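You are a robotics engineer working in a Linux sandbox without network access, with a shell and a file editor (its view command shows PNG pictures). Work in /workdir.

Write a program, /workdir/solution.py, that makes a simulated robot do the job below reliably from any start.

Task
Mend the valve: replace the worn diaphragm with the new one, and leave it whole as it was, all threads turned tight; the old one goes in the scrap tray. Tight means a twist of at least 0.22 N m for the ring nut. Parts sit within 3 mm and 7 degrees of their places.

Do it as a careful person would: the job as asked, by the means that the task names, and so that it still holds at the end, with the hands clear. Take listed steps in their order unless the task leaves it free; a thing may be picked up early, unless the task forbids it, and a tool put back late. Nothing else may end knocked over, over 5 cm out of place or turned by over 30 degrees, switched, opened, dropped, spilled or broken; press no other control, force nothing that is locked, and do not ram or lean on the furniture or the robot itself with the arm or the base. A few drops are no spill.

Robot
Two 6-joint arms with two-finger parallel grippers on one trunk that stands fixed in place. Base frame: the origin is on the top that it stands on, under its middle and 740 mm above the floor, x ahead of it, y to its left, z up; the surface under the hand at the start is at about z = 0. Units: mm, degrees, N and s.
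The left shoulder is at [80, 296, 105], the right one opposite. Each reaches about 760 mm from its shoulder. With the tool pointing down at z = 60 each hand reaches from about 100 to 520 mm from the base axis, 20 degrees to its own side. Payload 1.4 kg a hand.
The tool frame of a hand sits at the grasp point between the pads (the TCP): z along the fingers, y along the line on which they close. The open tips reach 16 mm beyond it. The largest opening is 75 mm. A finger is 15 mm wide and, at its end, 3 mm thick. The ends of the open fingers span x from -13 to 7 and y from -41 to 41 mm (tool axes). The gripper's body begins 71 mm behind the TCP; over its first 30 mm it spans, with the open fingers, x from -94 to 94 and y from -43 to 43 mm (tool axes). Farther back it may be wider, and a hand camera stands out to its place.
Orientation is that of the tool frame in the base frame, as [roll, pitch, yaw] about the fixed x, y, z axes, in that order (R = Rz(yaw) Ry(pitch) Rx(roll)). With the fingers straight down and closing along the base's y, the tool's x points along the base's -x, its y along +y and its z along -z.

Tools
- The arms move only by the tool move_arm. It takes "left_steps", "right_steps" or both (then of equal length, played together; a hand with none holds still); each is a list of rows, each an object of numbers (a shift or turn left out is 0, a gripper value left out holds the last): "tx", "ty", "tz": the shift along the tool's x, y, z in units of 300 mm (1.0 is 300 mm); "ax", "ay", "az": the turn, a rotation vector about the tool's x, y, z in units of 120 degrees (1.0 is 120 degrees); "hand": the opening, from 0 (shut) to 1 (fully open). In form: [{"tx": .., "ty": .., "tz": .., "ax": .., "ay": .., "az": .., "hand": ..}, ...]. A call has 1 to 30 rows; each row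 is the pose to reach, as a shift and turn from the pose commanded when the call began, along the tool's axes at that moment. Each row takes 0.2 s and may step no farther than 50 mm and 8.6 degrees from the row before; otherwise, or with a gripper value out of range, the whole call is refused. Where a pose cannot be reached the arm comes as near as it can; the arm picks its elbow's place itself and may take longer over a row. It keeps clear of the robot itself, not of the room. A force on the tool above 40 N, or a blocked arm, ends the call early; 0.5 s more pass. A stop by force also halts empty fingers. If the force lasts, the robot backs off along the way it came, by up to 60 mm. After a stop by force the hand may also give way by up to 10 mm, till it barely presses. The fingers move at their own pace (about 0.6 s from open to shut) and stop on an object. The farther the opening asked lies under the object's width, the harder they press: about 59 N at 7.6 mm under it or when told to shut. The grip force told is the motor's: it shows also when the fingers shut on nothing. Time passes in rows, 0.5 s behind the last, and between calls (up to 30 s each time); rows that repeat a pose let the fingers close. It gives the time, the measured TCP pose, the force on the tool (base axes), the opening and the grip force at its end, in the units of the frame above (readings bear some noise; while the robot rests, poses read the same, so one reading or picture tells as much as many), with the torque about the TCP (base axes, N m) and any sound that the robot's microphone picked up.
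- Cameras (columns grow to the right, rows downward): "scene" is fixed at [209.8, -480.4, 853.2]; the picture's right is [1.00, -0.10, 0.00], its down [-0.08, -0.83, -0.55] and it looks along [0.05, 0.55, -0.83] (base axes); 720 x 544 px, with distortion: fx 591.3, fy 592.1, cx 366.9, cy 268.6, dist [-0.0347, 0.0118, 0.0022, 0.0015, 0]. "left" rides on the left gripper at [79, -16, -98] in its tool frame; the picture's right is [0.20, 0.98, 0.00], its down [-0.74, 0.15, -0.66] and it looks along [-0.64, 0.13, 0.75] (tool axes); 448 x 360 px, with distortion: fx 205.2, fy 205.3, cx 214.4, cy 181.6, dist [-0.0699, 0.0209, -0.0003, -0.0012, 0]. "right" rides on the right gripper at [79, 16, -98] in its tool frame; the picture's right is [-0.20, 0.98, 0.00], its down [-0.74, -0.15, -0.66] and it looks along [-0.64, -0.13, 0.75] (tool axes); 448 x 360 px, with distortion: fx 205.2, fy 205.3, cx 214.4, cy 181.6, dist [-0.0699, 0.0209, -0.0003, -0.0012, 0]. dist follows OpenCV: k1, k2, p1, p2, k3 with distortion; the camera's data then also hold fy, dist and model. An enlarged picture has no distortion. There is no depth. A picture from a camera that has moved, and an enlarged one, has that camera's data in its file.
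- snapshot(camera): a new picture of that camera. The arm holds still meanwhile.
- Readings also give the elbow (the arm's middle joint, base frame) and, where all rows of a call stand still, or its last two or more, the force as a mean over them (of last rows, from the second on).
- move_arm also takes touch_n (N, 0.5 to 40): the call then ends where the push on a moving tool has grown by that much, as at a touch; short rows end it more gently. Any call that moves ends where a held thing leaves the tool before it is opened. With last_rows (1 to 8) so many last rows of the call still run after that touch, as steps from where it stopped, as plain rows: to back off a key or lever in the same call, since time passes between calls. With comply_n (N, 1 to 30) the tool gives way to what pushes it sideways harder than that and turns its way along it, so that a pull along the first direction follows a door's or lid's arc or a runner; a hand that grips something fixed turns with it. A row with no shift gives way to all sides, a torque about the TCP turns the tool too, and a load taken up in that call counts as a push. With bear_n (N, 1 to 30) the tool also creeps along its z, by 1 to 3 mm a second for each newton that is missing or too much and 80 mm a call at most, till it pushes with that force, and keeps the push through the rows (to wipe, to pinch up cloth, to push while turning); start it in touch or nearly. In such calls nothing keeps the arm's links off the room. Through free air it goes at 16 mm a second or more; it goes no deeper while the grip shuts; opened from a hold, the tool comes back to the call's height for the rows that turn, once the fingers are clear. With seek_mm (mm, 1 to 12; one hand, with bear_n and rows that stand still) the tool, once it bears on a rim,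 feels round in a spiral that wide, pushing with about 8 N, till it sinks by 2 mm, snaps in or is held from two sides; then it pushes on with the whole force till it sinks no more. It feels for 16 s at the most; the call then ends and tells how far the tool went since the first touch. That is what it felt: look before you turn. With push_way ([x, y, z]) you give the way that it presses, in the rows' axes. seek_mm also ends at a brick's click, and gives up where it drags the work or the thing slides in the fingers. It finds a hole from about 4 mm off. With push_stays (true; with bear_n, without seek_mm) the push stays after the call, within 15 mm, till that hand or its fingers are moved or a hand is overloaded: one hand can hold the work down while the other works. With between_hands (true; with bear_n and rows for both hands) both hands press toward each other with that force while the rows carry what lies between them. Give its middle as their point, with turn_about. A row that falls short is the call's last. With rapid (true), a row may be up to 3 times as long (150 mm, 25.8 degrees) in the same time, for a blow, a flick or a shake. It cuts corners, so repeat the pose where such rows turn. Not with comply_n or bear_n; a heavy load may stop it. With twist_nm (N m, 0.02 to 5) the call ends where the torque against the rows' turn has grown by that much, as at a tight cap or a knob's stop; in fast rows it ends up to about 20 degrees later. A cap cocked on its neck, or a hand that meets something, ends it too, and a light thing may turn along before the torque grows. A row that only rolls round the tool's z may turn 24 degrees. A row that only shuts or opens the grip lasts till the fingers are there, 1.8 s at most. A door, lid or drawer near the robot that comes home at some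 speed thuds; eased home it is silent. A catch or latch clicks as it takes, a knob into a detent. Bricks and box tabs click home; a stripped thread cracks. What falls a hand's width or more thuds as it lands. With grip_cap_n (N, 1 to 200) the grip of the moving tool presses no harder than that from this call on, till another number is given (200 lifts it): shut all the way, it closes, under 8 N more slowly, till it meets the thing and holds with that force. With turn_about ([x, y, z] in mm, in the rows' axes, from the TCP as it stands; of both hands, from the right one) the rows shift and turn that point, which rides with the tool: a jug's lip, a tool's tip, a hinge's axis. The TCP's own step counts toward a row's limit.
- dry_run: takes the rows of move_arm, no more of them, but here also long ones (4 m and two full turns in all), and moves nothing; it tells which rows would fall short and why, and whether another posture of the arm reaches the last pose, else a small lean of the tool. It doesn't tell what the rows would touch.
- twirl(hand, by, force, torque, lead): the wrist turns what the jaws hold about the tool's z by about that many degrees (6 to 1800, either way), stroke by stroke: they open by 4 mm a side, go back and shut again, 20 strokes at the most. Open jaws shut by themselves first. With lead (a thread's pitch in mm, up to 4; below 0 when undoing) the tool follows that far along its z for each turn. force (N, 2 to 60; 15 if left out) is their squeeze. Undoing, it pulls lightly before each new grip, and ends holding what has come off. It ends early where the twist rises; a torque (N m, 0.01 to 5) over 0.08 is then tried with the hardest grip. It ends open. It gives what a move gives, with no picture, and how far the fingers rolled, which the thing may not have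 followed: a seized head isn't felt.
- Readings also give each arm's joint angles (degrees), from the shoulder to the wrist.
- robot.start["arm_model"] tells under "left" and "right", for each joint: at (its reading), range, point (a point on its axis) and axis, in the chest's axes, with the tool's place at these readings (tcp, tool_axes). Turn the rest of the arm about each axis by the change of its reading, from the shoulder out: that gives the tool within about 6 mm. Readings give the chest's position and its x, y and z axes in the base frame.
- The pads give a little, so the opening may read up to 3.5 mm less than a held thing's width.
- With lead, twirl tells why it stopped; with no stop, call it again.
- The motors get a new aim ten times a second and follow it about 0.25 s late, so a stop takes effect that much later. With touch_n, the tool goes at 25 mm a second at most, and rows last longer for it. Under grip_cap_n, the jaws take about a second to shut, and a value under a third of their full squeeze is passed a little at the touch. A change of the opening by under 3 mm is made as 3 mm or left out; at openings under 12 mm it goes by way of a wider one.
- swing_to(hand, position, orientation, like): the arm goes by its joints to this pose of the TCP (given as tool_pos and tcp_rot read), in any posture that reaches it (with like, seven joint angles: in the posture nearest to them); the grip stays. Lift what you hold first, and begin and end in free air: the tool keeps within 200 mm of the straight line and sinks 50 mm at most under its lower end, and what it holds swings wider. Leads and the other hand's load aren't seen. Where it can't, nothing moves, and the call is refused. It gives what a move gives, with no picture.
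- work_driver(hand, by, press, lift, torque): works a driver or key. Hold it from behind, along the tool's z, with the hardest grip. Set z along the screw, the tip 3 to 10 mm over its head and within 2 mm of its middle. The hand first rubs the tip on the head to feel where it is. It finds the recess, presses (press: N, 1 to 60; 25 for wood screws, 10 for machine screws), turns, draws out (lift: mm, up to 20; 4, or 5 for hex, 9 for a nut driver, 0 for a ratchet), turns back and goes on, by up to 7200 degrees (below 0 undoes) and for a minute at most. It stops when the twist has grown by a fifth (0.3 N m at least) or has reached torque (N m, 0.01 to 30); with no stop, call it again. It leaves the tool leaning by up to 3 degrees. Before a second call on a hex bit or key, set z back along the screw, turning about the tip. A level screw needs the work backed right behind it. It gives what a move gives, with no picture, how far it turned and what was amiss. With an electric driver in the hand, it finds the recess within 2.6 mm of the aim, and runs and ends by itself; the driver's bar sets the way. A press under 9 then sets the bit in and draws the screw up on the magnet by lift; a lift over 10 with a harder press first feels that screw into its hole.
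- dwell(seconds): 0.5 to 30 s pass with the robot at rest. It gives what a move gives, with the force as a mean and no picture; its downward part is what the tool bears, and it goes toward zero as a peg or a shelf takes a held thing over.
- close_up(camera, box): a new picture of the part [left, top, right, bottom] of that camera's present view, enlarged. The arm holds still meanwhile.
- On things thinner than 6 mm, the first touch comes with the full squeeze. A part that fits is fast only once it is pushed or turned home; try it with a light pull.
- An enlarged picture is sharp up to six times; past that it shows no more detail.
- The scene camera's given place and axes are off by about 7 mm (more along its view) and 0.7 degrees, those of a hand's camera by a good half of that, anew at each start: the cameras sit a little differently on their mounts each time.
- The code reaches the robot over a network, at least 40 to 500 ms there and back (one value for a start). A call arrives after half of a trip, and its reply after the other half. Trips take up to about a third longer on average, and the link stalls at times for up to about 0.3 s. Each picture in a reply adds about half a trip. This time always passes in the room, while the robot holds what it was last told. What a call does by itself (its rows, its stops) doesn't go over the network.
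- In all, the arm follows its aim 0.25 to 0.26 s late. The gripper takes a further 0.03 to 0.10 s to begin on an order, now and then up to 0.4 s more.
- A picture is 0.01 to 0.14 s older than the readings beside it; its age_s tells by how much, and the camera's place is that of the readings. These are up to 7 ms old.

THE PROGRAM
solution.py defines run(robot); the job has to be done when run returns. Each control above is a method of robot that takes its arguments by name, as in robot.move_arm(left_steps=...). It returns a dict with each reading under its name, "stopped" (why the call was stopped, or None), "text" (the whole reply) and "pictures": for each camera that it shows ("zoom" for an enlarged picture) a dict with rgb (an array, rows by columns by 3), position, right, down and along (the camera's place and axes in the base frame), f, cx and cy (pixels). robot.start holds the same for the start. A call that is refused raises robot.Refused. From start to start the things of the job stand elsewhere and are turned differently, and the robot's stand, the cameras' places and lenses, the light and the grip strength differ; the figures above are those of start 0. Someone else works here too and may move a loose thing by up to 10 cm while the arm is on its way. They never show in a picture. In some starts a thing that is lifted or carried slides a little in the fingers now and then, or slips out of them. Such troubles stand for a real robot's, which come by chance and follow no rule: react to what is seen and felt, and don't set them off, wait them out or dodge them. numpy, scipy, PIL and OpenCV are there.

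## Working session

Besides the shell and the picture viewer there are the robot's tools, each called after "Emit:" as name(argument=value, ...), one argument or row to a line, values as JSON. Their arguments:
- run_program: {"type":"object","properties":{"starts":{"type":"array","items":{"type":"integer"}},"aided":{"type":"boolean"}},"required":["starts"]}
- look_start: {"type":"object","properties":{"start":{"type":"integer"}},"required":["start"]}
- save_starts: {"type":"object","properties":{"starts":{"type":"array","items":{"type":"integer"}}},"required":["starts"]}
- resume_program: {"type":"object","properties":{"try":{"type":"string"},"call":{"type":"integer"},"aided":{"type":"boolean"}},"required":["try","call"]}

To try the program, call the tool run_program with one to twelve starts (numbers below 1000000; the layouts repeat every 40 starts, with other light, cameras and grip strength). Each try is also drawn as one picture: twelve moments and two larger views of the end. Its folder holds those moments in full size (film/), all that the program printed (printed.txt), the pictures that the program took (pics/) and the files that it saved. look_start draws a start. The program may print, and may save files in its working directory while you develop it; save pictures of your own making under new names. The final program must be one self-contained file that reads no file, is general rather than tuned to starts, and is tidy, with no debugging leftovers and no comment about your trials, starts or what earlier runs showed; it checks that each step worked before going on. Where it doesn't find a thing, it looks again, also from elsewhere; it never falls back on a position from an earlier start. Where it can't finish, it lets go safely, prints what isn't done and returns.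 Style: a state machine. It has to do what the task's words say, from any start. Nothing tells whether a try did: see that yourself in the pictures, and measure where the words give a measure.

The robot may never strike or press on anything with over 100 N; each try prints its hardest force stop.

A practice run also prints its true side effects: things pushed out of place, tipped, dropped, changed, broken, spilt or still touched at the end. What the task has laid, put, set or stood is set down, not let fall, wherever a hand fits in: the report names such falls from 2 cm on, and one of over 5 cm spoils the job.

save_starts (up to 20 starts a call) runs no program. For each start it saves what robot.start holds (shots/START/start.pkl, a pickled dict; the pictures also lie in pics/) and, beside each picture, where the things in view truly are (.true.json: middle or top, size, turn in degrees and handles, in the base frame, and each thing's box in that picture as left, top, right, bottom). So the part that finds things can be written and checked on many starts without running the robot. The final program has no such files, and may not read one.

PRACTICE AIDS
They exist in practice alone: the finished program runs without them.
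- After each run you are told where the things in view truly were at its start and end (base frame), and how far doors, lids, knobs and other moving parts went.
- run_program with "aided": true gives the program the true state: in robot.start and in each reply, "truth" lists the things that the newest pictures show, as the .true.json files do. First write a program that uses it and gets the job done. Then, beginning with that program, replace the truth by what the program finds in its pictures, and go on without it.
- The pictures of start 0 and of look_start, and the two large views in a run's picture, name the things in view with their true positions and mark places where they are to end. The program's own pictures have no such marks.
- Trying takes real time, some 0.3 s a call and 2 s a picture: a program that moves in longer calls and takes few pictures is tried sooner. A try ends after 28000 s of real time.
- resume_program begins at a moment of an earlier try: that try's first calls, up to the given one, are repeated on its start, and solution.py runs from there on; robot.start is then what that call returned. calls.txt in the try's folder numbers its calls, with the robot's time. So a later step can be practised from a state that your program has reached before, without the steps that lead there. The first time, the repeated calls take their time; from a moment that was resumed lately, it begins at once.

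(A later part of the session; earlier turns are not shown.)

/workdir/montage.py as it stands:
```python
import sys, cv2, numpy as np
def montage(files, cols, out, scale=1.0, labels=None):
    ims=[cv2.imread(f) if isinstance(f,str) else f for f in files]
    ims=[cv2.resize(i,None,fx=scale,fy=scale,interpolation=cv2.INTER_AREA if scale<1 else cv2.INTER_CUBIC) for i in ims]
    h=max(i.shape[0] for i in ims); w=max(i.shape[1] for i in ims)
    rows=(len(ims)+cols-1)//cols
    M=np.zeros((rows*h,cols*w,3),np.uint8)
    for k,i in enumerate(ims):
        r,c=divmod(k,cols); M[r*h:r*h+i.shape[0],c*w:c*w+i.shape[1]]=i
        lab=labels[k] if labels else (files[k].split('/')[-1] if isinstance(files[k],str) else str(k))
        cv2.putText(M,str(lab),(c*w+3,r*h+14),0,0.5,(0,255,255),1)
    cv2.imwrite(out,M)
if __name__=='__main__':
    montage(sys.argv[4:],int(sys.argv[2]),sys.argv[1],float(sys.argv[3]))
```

```bash
cd /workdir && cat src/e_job.py; cat src/z_dev.py
```

```text
# ------------------------------------------------------------------------ handling the parts

class Handling(Bench):
    """Taking parts up and putting them down."""

    def review(self, arm, part, span):
        """Look again at a part that is about to be taken. Returns whether it is where it was."""
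        if part.seated:
            self.sight(arm, span / 4)
            return True
        found = self.measure(arm.camera, part.shape, part.frame, (span, span, span / 2, 1.5, 1.5, 0.01),
                             self.around(part), span)
        if found is not None:
            part.frame = found
        elif not self.spot(arm.camera, part):
            self.search(part)
        return found is not None

    def check_hold(self, part):
        """Make sure that the part is in the fingers, and see how it sits there."""
        arm = part.holder
        if abs(arm.opening - part.width) > 4:
            raise Trouble(f"the {part.name} is not in the fingers")
        for spread, span in (((3, 0.5, 3, 1, 3, 0.01), 4), ((8, 1, 8, 2, 12, 0.01), 12)):
            found = self.measure(arm.camera, part.hanging or part.shape, arm.tool @ part.hold, spread,
                                 self.around(part), span)
            if found is not None:
                part.hold = inverse(arm.tool) @ found
                return
        raise Trouble(f"the {part.name} is not seen in the fingers")

    def grasps(self, part):
        """Each arm, hold and frame in which the part can be taken; the handiest first."""
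        for arm, lean in product(self.arms, (LEAN, 3, 27)):
            hold = part.planned_hold(lean)
            frame = self.fitting(arm, part, hold) if part.seated else self.stance(arm, part, hold, part.frame[:3, 3])
            if frame is not None:
                yield arm, hold, frame

    def pick(self, part, arm, hold, frame):
        """Take the part up. If it is no longer in its place, only find it anew."""
        def grasp(height=0):
            return pose(part.frame[:3, 3] + (0, 0, height), (0, 0, bearing(frame[:3, 0]))) @ inverse(hold)

        self.travel(arm, grasp(part.hover), part.opening)
        if not self.review(arm, part, span=16):
            return
        arm.go(grasp(12), pace=5, touch_n=15)
        if not self.review(arm, part, span=4):
            return
        arm.check(arm.shift(gap(arm.tool, grasp()) * (1, 1, 1, 0, 0, 0), pace=5, touch_n=15))
        arm.settle(grasp(), tolerance=1.3, tries=2, detour=(0, 0, 0))
        arm.grip(25)
        if abs(arm.opening - part.width) > 4:
            raise Trouble(f"the fingers missed the {part.name}")
        part.holder, part.hold = arm, inverse(arm.tool) @ grasp() @ hold
        part.hold[1, 3] = 0
        if part.seated:
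            arm.check(arm.glide(self.in_valve(part.entry + 12), part.hold, touch_n=20))
        else:
            arm.check(arm.shift((0, 0, 32, 0, 0, 0), pace=8))
        part.seated = False
        self.check_hold(part)

    def fetch(self, part, target):
        """Get the part into a hand for which target(arm, hold) gives a frame, and return that frame.

        Where one grasp does not serve at both ends, the part is set down on the way.
        """
        for _ in range(8):
            if part.holder:
                frame = target(part.holder, part.hold)
                if frame is not None:
                    return frame
                self.park(part, [arm for arm in self.arms if target(arm, part.planned_hold(LEAN)) is not None][:1])
                continue
            grasps = list(self.grasps(part))
            if not grasps:
                raise Trouble(f"the {part.name} cannot be reached")
            self.pick(part, *next((grasp for grasp in grasps if target(*grasp[:2]) is not None), grasps[0]))
        raise Trouble(f"the {part.name} could not be fetched")

    def let_go(self, part):
        arm = part.holder
        part.frame, part.holder = arm.tool @ part.hold, None
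        arm.open(part.opening)
        arm.check(arm.shift((0, 0, part.hover, 0, 0, 0), pace=10))

    def set_down(self, part, frame):
        """Lower the part from just above the frame until it is felt to stand, and let go."""
        arm = part.holder
        self.check_hold(part)
        arm.go(raised(frame, 12) @ inverse(part.hold), pace=10)
        for _ in range(2):
            height = gap(frame, arm.tool @ part.hold)[2]
            stopped = arm.shift((0, 0, -22 - height, 0, 0, 0), pace=3, touch_n=6)
            if stopped and abs(arm.opening - part.width) < 4 and gap(frame, arm.tool @ part.hold)[2] < 7:
                break
        else:
            raise Trouble(f"the {part.name} does not come to stand")
        self.let_go(part)
        self.review(arm, part, span=8)

    def park(self, part, takers):
        frame = self.free_spot(part, takers)
        self.travel(part.holder, raised(frame, 30) @ inverse(part.hold))
        self.set_down(part, frame)

    def take_out(self, part):
        """Stand a part of the valve on the mat."""
        if part.seated or part.holder:
            self.fetch(part, lambda arm, hold: part.frame)
            self.park(part, [self.fitter])

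    def scrap(self, part):
        """Stand the part in the tray."""
        tray = self.tray

        def floor():
            return tray.frame[:3, 3] + (0, 0, TRAY_FLOOR)

        for _ in range(4):
            frame = self.fetch(part, lambda arm, hold: self.stance(arm, part, hold, floor(), tray))
            arm = part.holder
            self.travel(arm, raised(frame, tray.top + 18) @ inverse(part.hold))
            found = self.measure(arm.camera, TRAY, tray.frame, (15, 15, 4, 1.5, 1.5, 6), self.around(tray), span=20)
            if found is not None:
                tray.frame = found
                frame[:3, 3] = floor()
                arm.go(raised(frame, tray.top + 10) @ inverse(part.hold), pace=10)
                self.set_down(part, frame)
                if abs(gap(tray.frame, part.frame)[:3]).max() > 32:
                    raise Trouble(f"the {part.name} is not in the tray")
                return
            if not self.spot(arm.camera, tray):
                self.search(tray)
        raise Trouble("the tray is not where it was seen")

    def fit(self, part):
        """Put the part on its seat in the valve."""
        if part.seated:
            return
        seat = self.fetch(part, lambda arm, hold: self.fitting(arm, part, hold))
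        arm, entry = self.fitter, self.in_valve(part.entry + 4)
        self.travel(arm, raised(entry, 8) @ inverse(part.hold))
        for _ in range(5):
            self.sight(arm)
            self.check_hold(part)
            miss = gap(arm.tool @ part.hold, entry)
            if length(miss[:2]) < 1 and abs(miss[2]) < 3 and length(miss[3:5]) < 2.5:
                break
            arm.settle(entry, part.hold)
        arm.glide(raised(seat, -7), part.hold, touch_n=6)
        self.sight(arm)
        self.check_hold(part)
        miss = gap(arm.tool @ part.hold, seat)
        dev_note("seated miss", miss)  #DEV
        if abs(miss[2]) > 2.5 or length(miss[:2]) > 3:
            arm.glide(raised(entry, 8), part.hold)
            raise Trouble(f"the {part.name} does not go home")
        self.let_go(part)
        self.seat(part)


# ---------------------------------------------------------------------------------- the nut

class Nut:
    """Turning the ring nut, with the fingers reaching down on both sides of the cylinder."""

    STROKE = 110  # The wrist rolls this far to each side.
    PITCH = 1.5
    OPENING = 72

    def __init__(self, bench):
        self.bench, self.arm = bench, bench.fitter

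    def over(self, height, roll=0, lean=0):
        return self.bench.in_valve(height) @ tool_pose((0, 0, 0), -roll, lean)

    @contextmanager
    def straddled(self):
        bench, arm = self.bench, self.arm
        above = self.over(bench.cylinder.seat + bench.cylinder.top + 40, lean=LEAN)
        bench.travel(arm, above, FULL_OPENING)
        bench.sight(arm, 3)
        try:
            arm.go(self.over(115), pace=5, touch_n=15)
            bench.sight(arm)
            arm.settle(self.over(115), tolerance=1.5, tries=2, detour=(0, 0, 0))
            arm.check(arm.glide(self.over(NUT_FREE + 18), touch_n=15))
            bench.sight(arm)
            yield
        finally:
            self.release(0)
            arm.go(self.over(115), above, pace=12)

    def release(self, roll):
        if self.arm.opening < self.OPENING - 5:
            self.arm.open(self.OPENING)
        self.arm.roll(roll - self.arm.wrist)

    def grip(self, roll, height, force):
        """Take a new grip, with the wrist rolled so far, on the nut at about this height."""
        self.release(roll)
        self.arm.settle(self.over(max(height + 18, NUT_TIGHT + 20), roll), tolerance=1.2, tries=2, detour=(0, 0, 0))
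        self.arm.grip(force)
        if not 50 < self.arm.opening < 58:
            raise Trouble("the fingers missed the nut")

    def where(self):
        """The nut's pose, seen with the fingers open beside it."""
        bench = self.bench
        self.release(0)
        bench.sight(self.arm)
        others = bench.around(bench.cylinder) + placed(CYLINDER, bench.cylinder.frame)
        guess = bench.in_valve((NUT_TIGHT + NUT_FREE) / 2)
        found = bench.measure(self.arm.camera, NUT, guess, (1, 1, 4, 2, 2, 0.01), others, span=6)
        if found is None:
            raise Trouble("the nut is not seen")
        dev_note("nut", found[:3, 3], tilt(found))  #DEV
        return found

    def is_free(self):
        """Whether the gripped nut follows a light pull."""
        arm, before = self.arm, self.arm.tool[2, 3]
        arm.shift((0, 0, 14, 0, 0, 0), pace=5)
        rise = arm.tool[2, 3] - before
        arm.shift((0, 0, -14, 0, 0, 0), pace=5)
        dev_note("rise", rise)  #DEV
        return rise > 3.5

    def undo(self):
        arm = self.arm
        with self.straddled():
            height = self.where()[2, 3]
            for stroke in range(12):
                self.grip(self.STROKE, height, 40 if stroke == 0 else 25)
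                for half in range(2):
                    arm.check(arm.roll(-self.STROKE))
                    height = min(height + self.PITCH * self.STROKE / 360, NUT_FREE)
                    if height > NUT_FREE - 0.8 and self.is_free():
                        return
                    arm.shift((0, 0, self.PITCH * self.STROKE / 360, 0, 0, 0))
        raise Trouble("the nut does not come off")

    def run_down(self, height):
        """Screw the nut on until it resists. Returns the twist that reads while it runs freely."""
        arm, running = self.arm, [0.1]
        for stroke in range(12):
            self.grip(-self.STROKE, height, 25)
            if stroke == 0:
                arm.shift((0, 0, -4, 0, 0, 0))
            if arm.roll(2 * self.STROKE, pace=12, twist_nm=0.2):
                return np.median(running)
            running.append(arm.twist)
            height -= self.PITCH * 2 * self.STROKE / 360
        raise Trouble("the nut does not take the thread")

    def pull_up(self, twist):
        """Creep on until the twist reads so much. Returns whether it came to that."""
        self.grip(-20, NUT_TIGHT, 32)
        for _ in range(14):
            self.arm.roll(2)
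            if self.arm.twist > twist:
                return True
        return False

    def tighten(self):
        """Returns whether the nut is tight and right down; if it is not, it has jammed."""
        with self.straddled():
            for _ in range(4):
                running = self.run_down(self.where()[2, 3])
                if self.pull_up(running + TWIST_MARGIN + TIGHT_TWIST):
                    found = self.where()
                    return found[2, 3] < NUT_TIGHT + 2 and tilt(found) < 4
        raise Trouble("the nut does not get tight")


# ---------------------------------------------------------------------------------- the job

class State(Enum):
    """The steps of the job in their order, each named by what it leaves done."""
    SURVEY = "things found"
    UNDO_NUT = "ring nut undone"
    LIFT_CYLINDER = "air cylinder taken off"
    LIFT_PISTON = "piston and spring taken out"
    SCRAP_DIAPHRAGM = "worn diaphragm in the scrap tray"
    FIT_DIAPHRAGM = "new diaphragm fitted"
    FIT_PISTON = "piston and spring fitted"
    FIT_CYLINDER = "air cylinder fitted"
    TIGHTEN_NUT = "ring nut tight"
    WITHDRAW = "hands clear"
    DONE = None

    def onward(self):
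        """This state and those that follow it."""
        states = list(State)
        return states[states.index(self):]


class Job:
    """The state machine. A step that meets trouble is tried again from what is then seen."""

    TRIES = 5

    def __init__(self, robot):
        self.robot, self.bench = robot, Handling(robot)
        self.state, self.failures = State.SURVEY, Counter()

    def run(self):
        bench = self.bench
        steps = {
            State.SURVEY: self.survey,
            State.UNDO_NUT: lambda: Nut(bench).undo(),
            State.LIFT_CYLINDER: lambda: bench.take_out(bench.cylinder),
            State.LIFT_PISTON: lambda: bench.take_out(bench.piston),
            State.SCRAP_DIAPHRAGM: lambda: bench.scrap(bench.worn),
            State.FIT_DIAPHRAGM: lambda: bench.fit(bench.new),
            State.FIT_PISTON: lambda: bench.fit(bench.piston),
            State.FIT_CYLINDER: lambda: bench.fit(bench.cylinder),
            State.TIGHTEN_NUT: self.tighten,
            State.WITHDRAW: lambda: bench.go_home(*bench.arms),
        }
        while self.state is not State.DONE:
            dev_state(self)  #DEV
            try:
                steps[self.state]()
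                print("Done:", self.state.value)
                self.state = self.state.onward()[1]
            except (Trouble, self.robot.Refused) as trouble:
                print("Trouble:", trouble)
                self.failures[self.state] += 1
                dev_trouble(self)  #DEV
                self.recover()
                if self.failures[self.state] >= self.TRIES:
                    self.give_up()
                    return

    def survey(self):
        bench = self.bench
        bench.go_home(*bench.arms)
        for arm in bench.arms:
            if not arm.calibrate():
                bench.travel(arm, arm.lookout(0))
                if not arm.calibrate():
                    raise Trouble(f"the {arm.side} camera does not show its fingers")
        bench.find_valve()
        bench.survey()

    def tighten(self):
        nut = Nut(self.bench)
        if not nut.tighten():
            nut.undo()
            raise Trouble("the nut jammed before it was down")

    def recover(self):
        """Note what has left the fingers, and open those that hold nothing."""
        bench = self.bench
        for arm in bench.arms:
            part = bench.load(arm)
            if part and abs(arm.opening - part.width) > 4:
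                part.frame, part.holder, part.seated = upright(arm.tool @ part.hold), None, False

    def give_up(self):
        print("Not done:", "; ".join(state.value for state in self.state.onward()[:-1]))


def run(robot):
    robot = DevRobot(robot)  #DEV
    if DEV.get("resume"): return dev_resume(robot).run()  #DEV
    Job(robot).run()


# ------------------------------------------------------------------------------ development
import json, pickle, base64, time, sys
np.set_printoptions(suppress=True, precision=2, linewidth=220)
DEV = dict(fit=0, call=0, truth={}, draw=True, tag="")


def dev_keep(picture, shape, guess, spread, others, span):
    if DEV["draw"]:
        pack = lambda S: [(s.corners.astype(np.float32), s.colour, s.traced) for s in S]
        pickle.dump(dict(png=cv2.imencode(".png", picture.raw)[1].tobytes(), K=picture.matrix, place=picture.place, grey=picture.grey, shape=pack(shape), guess=guess, spread=spread, others=pack(others), span=span, who=sys._getframe(2).f_code.co_name), open("fit%03d.pkl" % (DEV["fit"] + 1), "wb"))


def dev_fit(picture, line, offsets, clarity, misses, step, H):
    DEV["fit"] += 1
    good = (clarity > 0.25) & (abs(misses) < 1.5)
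    who = sys._getframe(2).f_code.co_name
    print("     fit", DEV["fit"], who, DEV["tag"], "n", len(good), "inl %.2f" % good.mean(), "x", step, "sd", np.sqrt(np.diag(np.linalg.inv(H))))
    if DEV["draw"]:
        im = picture.raw[:, :, ::-1].copy()
        for u, g, c in zip(line.pixels, good, clarity):
            cv2.circle(im, tuple(np.round(u).astype(int)), 1, (0, 255, 0) if g else (255, 0, 255) if c > 0.25 else (0, 160, 255), -1)
        cv2.imwrite("fit%03d_%s.jpg" % (DEV["fit"], who), im, [1, 88])


STANDARD = ("time:", "chest") + tuple(s + k for s in ("left", "right") for k in ("_tool_pos", "_tcp_rot", "_ft_force", "_torque", "_gripper_width", "_finger_force", "_joint angles", "_elbow", " joints allow"))


def dev_move(arm, rows, options, lag):
    r, h = arm.reading, arm.side
    f = sys._getframe(2)
    names = []
    while f and len(names) < 3 and f.f_code.co_name != "run":
        if f.f_code.co_name not in ("steer", "send"):
            names.append(f.f_code.co_name)
        f = f.f_back
    extra = [l for l in r["text"].split("\n") if l and not l.startswith(STANDARD) and "mean force" not in l and l != r["stopped"]]
    print("#%d [%.0f] %s %s n%d %s: at %s lag %s F %s M %s w %s g %s" % (DEV["call"], r["time"], h[0], "<".join(names), len(rows), options or "", arm.tool[:3, 3].round(1), lag.round(1), r[h + "_ft_force"], r[h + "_torque"], r[h + "_gripper_width"], r[h + "_finger_force"]), ("STOP " + r["stopped"]) if r["stopped"] else "", extra or "")


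def dev_note(*a):
    print("     note", *a)


def dev_spot(camera, thing, place, frame, score):
    print("     spot", camera.name, thing.name, place.round(), "->", None if frame is None else (frame[:3, 3].round(1), round(tilt(frame), 1), round(bearing(frame[:3, 0]))), "score %.2f" % score)


class DevPickler(pickle.Pickler):
    def persistent_id(self, o):
        if isinstance(o, DevRobot): return "robot"
        if isinstance(o, type) and o.__module__ == __name__: return "class " + o.__name__
        if isinstance(o, State): return "state " + o.name
        if isinstance(o, np.ndarray) and o.dtype == np.uint8 and o.ndim == 3: return "picture %d %d" % o.shape[:2]


def dev_save(job):
    DevPickler(open("state%04d.pkl" % DEV["call"], "wb")).dump(job)


def dev_state(job):
    print("=== STATE", job.state.name, "call", DEV["call"], "real %.0f" % (time.time() - DEV.setdefault("t0", time.time())), "error", [(a.side, a.error.round(1)) for a in job.bench.arms])
    dev_save(job)
    if job.state.name == DEV.get("stop"):
        job.state = State.WITHDRAW
    if job.state.name == "UNDO_NUT" or DEV.get("stop"):
        dev_map(job.bench)
        print("   things", [(t.name, t.frame[:3, 3].round(), round(bearing(t.frame[:3, 0]))) for t in (job.bench.body, job.bench.tray, job.bench.new) if t.frame is not None])


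def dev_map(b):
    im = cv2.resize(np.dstack([b.bare * 255] * 3).astype(np.uint8), None, fx=4, fy=4, interpolation=cv2.INTER_NEAREST)
    for s in b.solids():
        cv2.polylines(im, [cv2.convexHull(((s.corners[:, :2] + (5, 655)) * 0.4).astype(np.int32))], True, (0, 0, 255))
    cv2.imwrite("map.jpg", im[::-1])


def dev_trouble(job):
    job.bench.scene.snapshot()


def dev_resume(robot):
    import io
    class U(pickle.Unpickler):
        def persistent_load(self, k):
            kind, *rest = k.split()
            return robot if kind == "robot" else globals()[rest[0]] if kind == "class" else State[rest[0]] if kind == "state" else np.zeros((int(rest[0]), int(rest[1]), 3), np.uint8)
    job = U(io.BytesIO(base64.b64decode(DEV["resume"]))).load()
    for a in job.bench.arms:
        a.reading = robot.start
    DEV["call"] = DEV["from"]
    return job


class DevRobot:
    def __init__(self, robot):
        self.robot, self.Refused = robot, robot.Refused
        self.start = dict(robot.start)

    def __getattr__(self, name):
        if name.startswith("__"):

        def call(**kw):
            r = getattr(self.robot, name)(**kw)
            DEV["call"] += 1
            for t in r.get("truth") or []:
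                if "centre" in t:
                    now = (t["centre"], t["tilt"])
                    if DEV["truth"].get(t["name"]) != now:
                        print("        TRUTH", t["name"], now, t["yaw"])
                    DEV["truth"][t["name"]] = now
            return r
        return call
```

```bash
cd /workdir && cat off.py build.py; cat t4.py; ls runs | tail -20; ls runs/018_start39 | head -30; ls runs/018_start39/pics | head -30; cat runs/018_start39/calls.txt | head -30
```

```text
"""offline helpers"""
import pickle,glob,importlib,sys,io,contextlib,numpy as np,cv2
from build import build
from montage import montage
def lib(parts=('a_geometry.py','b_vision.py','c_arm.py','d_bench.py','e_job.py')):
    build(list(parts),out='/workdir/lib1.py')
    import lib1; importlib.reload(lib1); lib1.DEV['draw']=False
    return lib1
def loadfit(M,f):
    d=pickle.load(open(f,'rb'));rgb=cv2.imdecode(np.frombuffer(d['png'],np.uint8),1);K=d['K']
    p=M.Picture(dict(rgb=rgb,f=K[0,0],fy=K[1,1],cx=K[0,2],cy=K[1,2]),d['place'],d['grey'])
    un=lambda S:[M.solid(c,k,t) for c,k,t in S]
    return p,un(d['shape']),d['guess'],d['spread'],un(d['others']),d['span']
def quiet(f,*a,**k):
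    with contextlib.redirect_stdout(io.StringIO()): return f(*a,**k)
def overlay(M,p,shape,T,others=(),reach=3):
    line=M.outline(p,M.placed(shape,T),others);im=p.raw[:,:,::-1].copy()
    if len(line.pixels):
        off,cl=M.edge_offsets(p,line,reach)
        for u,o,c in zip(line.pixels,off,cl): cv2.circle(im,tuple(np.round(u).astype(int)),1,(0,255,0) if c>.25 and abs(o)<1.5 else (255,0,255) if c>.25 else (0,160,255),-1)
    return im
def fitdims(M,views,D,sig,rounds=(4,3,3,3)):
    """views: list of (picture, frame, builder(D)->shape, others, pose spread). Refines D and the frames."""
    names=list(D);x=np.array([D[n] for n in names],float);x0=x.copy();frames=[v[1] for v in views];nd=len(x)
    for reach in rounds:
        n=nd+6*len(views);H=np.diag(np.r_[1/np.square(sig),np.concatenate([1/np.square(v[4]) for v in views])]);Js=[];offs=[];cls=[]
        for k,(p,_,b,ot,sp) in enumerate(views):
            T=frames[k];sh=b(dict(zip(names,x)));line=M.outline(p,M.placed(sh,T),ot);off,cl=M.edge_offsets(p,line,reach)
            J=np.zeros((len(off),n));own=M.apply(M.inverse(T),line.points)
            for i in range(6): J[:,nd+6*k+i]=((p.project(M.apply(T@M.nudge(np.eye(4),np.eye(6)[i]*1e-3),own))-line.pixels)*line.normals).sum(1)/1e-3
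            # support function derivative
            sup=lambda S:[(p.project(M.apply(T,s.corners))@line.normals.T).max(0) if s.traced else np.full(len(off),1e9) for s in S]
            s0=np.array(sup(sh));owner=abs(s0-(line.pixels*line.normals).sum(1)).argmin(0);r=np.arange(len(off))
            for i in range(nd): J[:,i]=(np.array(sup(b(dict(zip(names,x+np.eye(nd)[i]*.02)))))[owner,r]-s0[owner,r])/.02
            Js.append(J);offs.append(off);cls.append(cl)
        J=np.vstack(Js);off=np.concatenate(offs);cl=np.concatenate(cls);dx=np.zeros(n);pr=np.r_[x-x0,np.zeros(n-nd)]
        for it in range(12):
            r=off-J@dx;c=max(.8,reach*.7**it);w=(cl>.25)*cl/(1+(r/c)**2)**2/max(1,c)**2
            A=H+(J.T*w)@J;dx=np.linalg.solve(A,(J.T*w)@off-H@pr)
        x+=dx[:nd];frames=[T@M.nudge(np.eye(4),dx[nd+6*k:nd+6*k+6]) for k,T in enumerate(frames)]
        print('inl %.2f med %.2f'%(((cl>.25)&(abs(r)<1.5)).mean(),np.median(abs(r[cl>.25]))))
    sd=np.sqrt(np.diag(np.linalg.inv(A)))
    print('; '.join('%s %.2f±%.2f'%t for t in zip(names,x,sd)))
    return dict(zip(names,x)),frames
def loadpic(M,f,place=None):
    import json
    c=json.load(open(f[:-4]+'.json'));c['rgb']=cv2.imread(f)[:,:,::-1].copy()
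    return M.Picture(c,M.camera_pose(c) if place is None else place,M.white_balance(c))
import sys,glob,re
def build(parts,dev=True,out='/workdir/solution.py',extra=''):
    s=''.join(open('/workdir/src/'+p).read() for p in parts)
    if dev: s+=open('/workdir/src/z_dev.py').read()+extra
    else: s=''.join(l for l in s.splitlines(True) if '#DEV' not in l)
    open(out,'w').write(s);compile(s,out,'exec')
from off import *
from lay import L
import time
M=lib();np.set_printoptions(suppress=True,precision=0,linewidth=200)
valve=M.BODY+M.placed(M.CYLINDER,M.pose((0,0,70)))
far=[M.block(1,1,-100,-90,'dark')]
for s in range(40):
    st=pickle.load(open(f'shots/{s}/start.pkl','rb'));out=[]
    for c in ('scene',):
        sh=st['pictures'][c];p=M.Picture(sh,M.camera_pose(sh),M.white_balance(sh))
        for name,shape,col in(('air cylinder',valve,'blue'),('scrap tray',M.TRAY,'brass'),('new diaphragm',M.diaphragm_shape('white'),'white')):
            t=time.time();P=M.patches(p,shape,col,far);tr=np.array(L[s][name]['centre'][:2])
            d=[round(M.length(q[:2]-tr)) for q in P];out.append(f'{name[:5]} {d} {time.time()-t:.1f}s')
    print(s,' | '.join(out))
005_start38
005_start8
006_start30
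007_start30
008_start30
009_start30
010_start30
011_start30
012_start30
013_start30
014_start30
015_start30
016_start30
017_start30
018_start0
018_start12
018_start19
018_start39
018_start6
018_start7
calls.txt
film
film.png
fit001.pkl
fit001_calibrate.jpg
fit002.pkl
fit002_calibrate.jpg
fit003.pkl
fit003_spot.jpg
fit004.pkl
fit004_spot.jpg
fit005.pkl
fit005_spot.jpg
fit006.pkl
fit006_spot.jpg
fit007.pkl
fit007_spot.jpg
fit008.pkl
fit008_spot.jpg
fit009.pkl
fit009_spot.jpg
fit010.pkl
fit010_spot.jpg
fit011.pkl
fit011_spot.jpg
fit012.pkl
fit012_spot.jpg
fit013.pkl
fit013_spot.jpg
fit014.pkl
000_left.json
000_left.png
000_right.json
000_right.png
000_scene.json
000_scene.png
004_zoom.json
004_zoom.png
005_zoom.json
005_zoom.png
006_scene.json
006_scene.png
009_left.json
009_left.png
011_left.json
011_left.png
014_left.json
014_left.png
017_right.json
017_right.png
019_right.json
019_right.png
022_right.json
022_right.png
023_scene.json
023_scene.png
024_zoom.json
024_zoom.png
027_left.json
027_left.png
1 3.8 s move_arm
2 7.5 s move_arm
3 7.7 s close_up
4 8.1 s close_up
5 8.4 s snapshot
6 14.1 s move_arm
7 14.3 s snapshot
8 17.2 s move_arm
9 17.4 s snapshot
10 20.0 s move_arm
11 20.2 s snapshot
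12 25.9 s move_arm
13 26.1 s snapshot
14 28.8 s move_arm
15 29.0 s snapshot
16 31.9 s move_arm
17 32.1 s snapshot
18 32.4 s snapshot
19 32.8 s close_up
20 39.8 s move_arm
21 40.0 s snapshot
22 40.3 s snapshot
23 44.8 s move_arm
24 45.0 s close_up
25 45.4 s close_up
26 45.7 s snapshot
27 46.1 s close_up
28 53.4 s move_arm
29 53.6 s snapshot
30 54.0 s snapshot
```

```bash
cd /workdir && grep -v "^ *fit" runs/018_start39/printed.txt | cut -c1-220 | head -40
```

```text
=== STATE SURVEY call 0 real -0 error [('left', array([0., 0., 0., 0., 0., 0.])), ('right', array([0., 0., 0., 0., 0., 0.]))]
   things []
        TRUTH new diaphragm ([233.0, 83.0, 13.0], 0) -37.0
        TRUTH air cylinder ([310.0, 200.0, 107.0], 0) -90.0
        TRUTH ring nut ([310.0, 200.0, 72.0], 0) -90.0
        TRUTH scrap tray ([370.0, -130.0, 16.0], 0) -90.0
        TRUTH leaflet ([500.0, 287.0, 133.0], 0) -92.0
#1 [4] l go<cross<go_home n15 : at [170.1 456.4 187.1] lag [-1.2 -0.7  2.9  0.2 -0.1 -0.1] F [-0.2, 0.0, -3.8] M [0.05, -0.05, -0.01] w 75.0 g 0.1  
#2 [8] r go<cross<go_home n15 : at [ 172.1 -456.3  191.2] lag [-3.2  0.8 -1.2  0.4  0.4 -0.9] F [1.0, -0.7, 0.9] M [-0.04, -0.05, 0.08] w 75.0 g 0.1  
#6 [14] l go<cross<travel n24 : at [154.8 134.8 189. ] lag [ 0.1  0.8  1.   0.3 -0.3 -0.3] F [0.5, 2.1, -2.6] M [-0.05, 0.01, -0.03] w 75.0 g 0.0  
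#8 [17] l go<cross<travel n10 : at [248.5 283.5 188. ] lag [ 0.7  0.   2.  -0.  -0.3  0.2] F [0.5, -2.5, -0.3] M [0.07, 0.02, 0.05] w 75.0 g 0.0  
#10 [20] l go<cross<travel n9 : at [182.9 445.4 189. ] lag [-0.9  0.2  1.  -0.1 -0.3  0.4] F [1.9, 0.9, -0.1] M [-0.03, -0.02, -0.06] w 75.0 g 0.1  
#12 [26] r go<cross<travel n24 : at [ 156.8 -134.3  189.7] lag [-1.9 -1.1  0.4  0.1  0.   1.1] F [1.6, -0.6, -0.1] M [0.02, -0.03, 0.03] w 75.0 g 0.1  
#14 [29] r go<cross<travel n9 : at [ 245.9 -281.4  188.2] lag [ 3.3 -1.9  1.8  0.  -0.5 -1.1] F [0.2, 0.8, -0.7] M [-0.02, 0.01, 0.08] w 75.0 g 0.1  
#16 [32] r go<cross<travel n10 : at [ 184.4 -446.   191.3] lag [-2.4  0.6 -1.3  0.3  0.4 -0.5] F [0.3, 0.5, 0.4] M [-0.07, -0.02, -0.04] w 75.0 g 0.0  
     spot scene valve [277. 190.  -0.] -> (array([281.9, 182.6,   2.7]), 0.1, -1) score 0.60
#20 [40] l go<cross<travel n16 : at [227.5 211.7 189. ] lag [ 0.3 -0.5  1.   0.4 -0.3 -0.4] F [0.4, 2.0, -0.8] M [-0.03, 0.02, 0.0] w 75.0 g 0.0  
Trouble: the valve is not seen from close by
=== STATE SURVEY call 22 real 55 error [('left', array([0., 0., 0., 0., 0., 0.])), ('right', array([0., 0., 0., 0., 0., 0.]))]
   things []
#23 [45] l go<cross<go_home n18 : at [170.2 455.2 189.7] lag [-1.3  0.5  0.3 -0.2 -0.2  0.6] F [0.4, -1.9, -1.1] M [0.04, -0.04, -0.02] w 75.0 g 0.1  
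     spot scene valve [274. 194.  -0.] -> (array([281.6, 183.1,   3.2]), 0.2, -1) score 0.56
#28 [53] l go<cross<travel n18 : at [227.  211.4 189.6] lag [ 0.9  0.   0.4  0.3 -0.3 -0.2] F [1.0, 1.1, -0.5] M [-0.03, 0.03, -0.02] w 75.0 g 0.1  
Trouble: the valve is not seen from close by
=== STATE SURVEY call 30 real 76 error [('left', array([0., 0., 0., 0., 0., 0.])), ('right', array([0., 0., 0., 0., 0., 0.]))]
   things []
#31 [58] l go<cross<go_home n18 : at [170.  455.  190.3] lag [-1.1  0.7 -0.3 -0.2 -0.1  0.5] F [3.0, 0.3, 1.1] M [0.06, -0.02, -0.01] w 75.0 g 0.1  
#35 [65] l go<cross<travel n24 : at [155.3 135.9 190.9] lag [-0.4 -0.3 -0.9  0.3  0.1 -0.4] F [-0.8, 0.0, -0.1] M [0.02, -0.01, 0.06] w 75.0 g 0.2  
#37 [68] l go<cross<travel n9 : at [248.2 283.9 189.4] lag [ 1.  -0.4  0.7 -0.3 -0.1  0.1] F [2.5, -3.1, 3.2] M [0.03, -0.05, 0.13] w 75.0 g 0.1  
#39 [71] l go<cross<travel n9 : at [182.5 445.3 190.3] lag [-0.5  0.3 -0.3 -0.3 -0.1  0.4] F [-1.0, -0.6, -1.2] M [-0.01, 0.0, -0.01] w 75.0 g 0.0  
#41 [77] r go<cross<travel n24 : at [ 157.9 -134.   191.1] lag [-3.  -1.4 -1.  -0.1  0.3  1.3] F [0.8, 1.1, 0.6] M [0.02, -0.01, -0.09] w 75.0 g 0.0  
#43 [80] r go<cross<travel n9 : at [ 247.7 -281.5  188.5] lag [ 1.5 -1.8  1.6  0.  -0.5 -0.9] F [-2.4, 0.3, -1.9] M [0.01, 0.01, 0.05] w 75.0 g 0.1  
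#45 [82] r go<cross<travel n10 : at [ 187.  -446.3  190.7] lag [-5.   0.9 -0.7  0.1  0.2 -1. ] F [1.4, -1.0, 0.8] M [0.0, 0.01, 0.05] w 75.0 g 0.1  
     spot scene valve [277. 190.   0.] -> (array([282. , 182.5,   2.5]), 0.1, -1) score 0.60
#49 [90] l go<cross<travel n16 : at [227.1 210.8 189.8] lag [ 0.7  0.4  0.2  0.3 -0.1 -0.1] F [2.0, -0.4, 2.0] M [-0.01, 0.1, 0.07] w 75.0 g 0.0  
Trouble: the valve is not seen from close by
=== STATE SURVEY call 51 real 126 error [('left', array([0., 0., 0., 0., 0., 0.])), ('right', array([0., 0., 0., 0., 0., 0.]))]
   things []
#52 [95] l go<cross<go_home n18 : at [169.1 455.5 190.2] lag [-0.2  0.2 -0.2 -0.2 -0.1  0.3] F [1.0, 1.9, 2.2] M [0.01, -0.06, -0.03] w 75.0 g 0.1  
#56 [102] l go<cross<travel n24 : at [155.6 136.1 190.7] lag [-0.7 -0.5 -0.7  0.2  0.  -0.5] F [0.6, 1.1, -0.5] M [-0.01, 0.01, 0.04] w 75.0 g 0.1  
```

```bash
cd /workdir && python3 montage.py view/m.png 3 1.0 runs/018_start39/pics/009_left.png runs/018_start39/pics/011_left.png runs/018_start39/pics/027_left.png runs/018_start39/pics/024_zoom.png runs/018_start39/pics/006_scene.png
```

```text
(no output)
```

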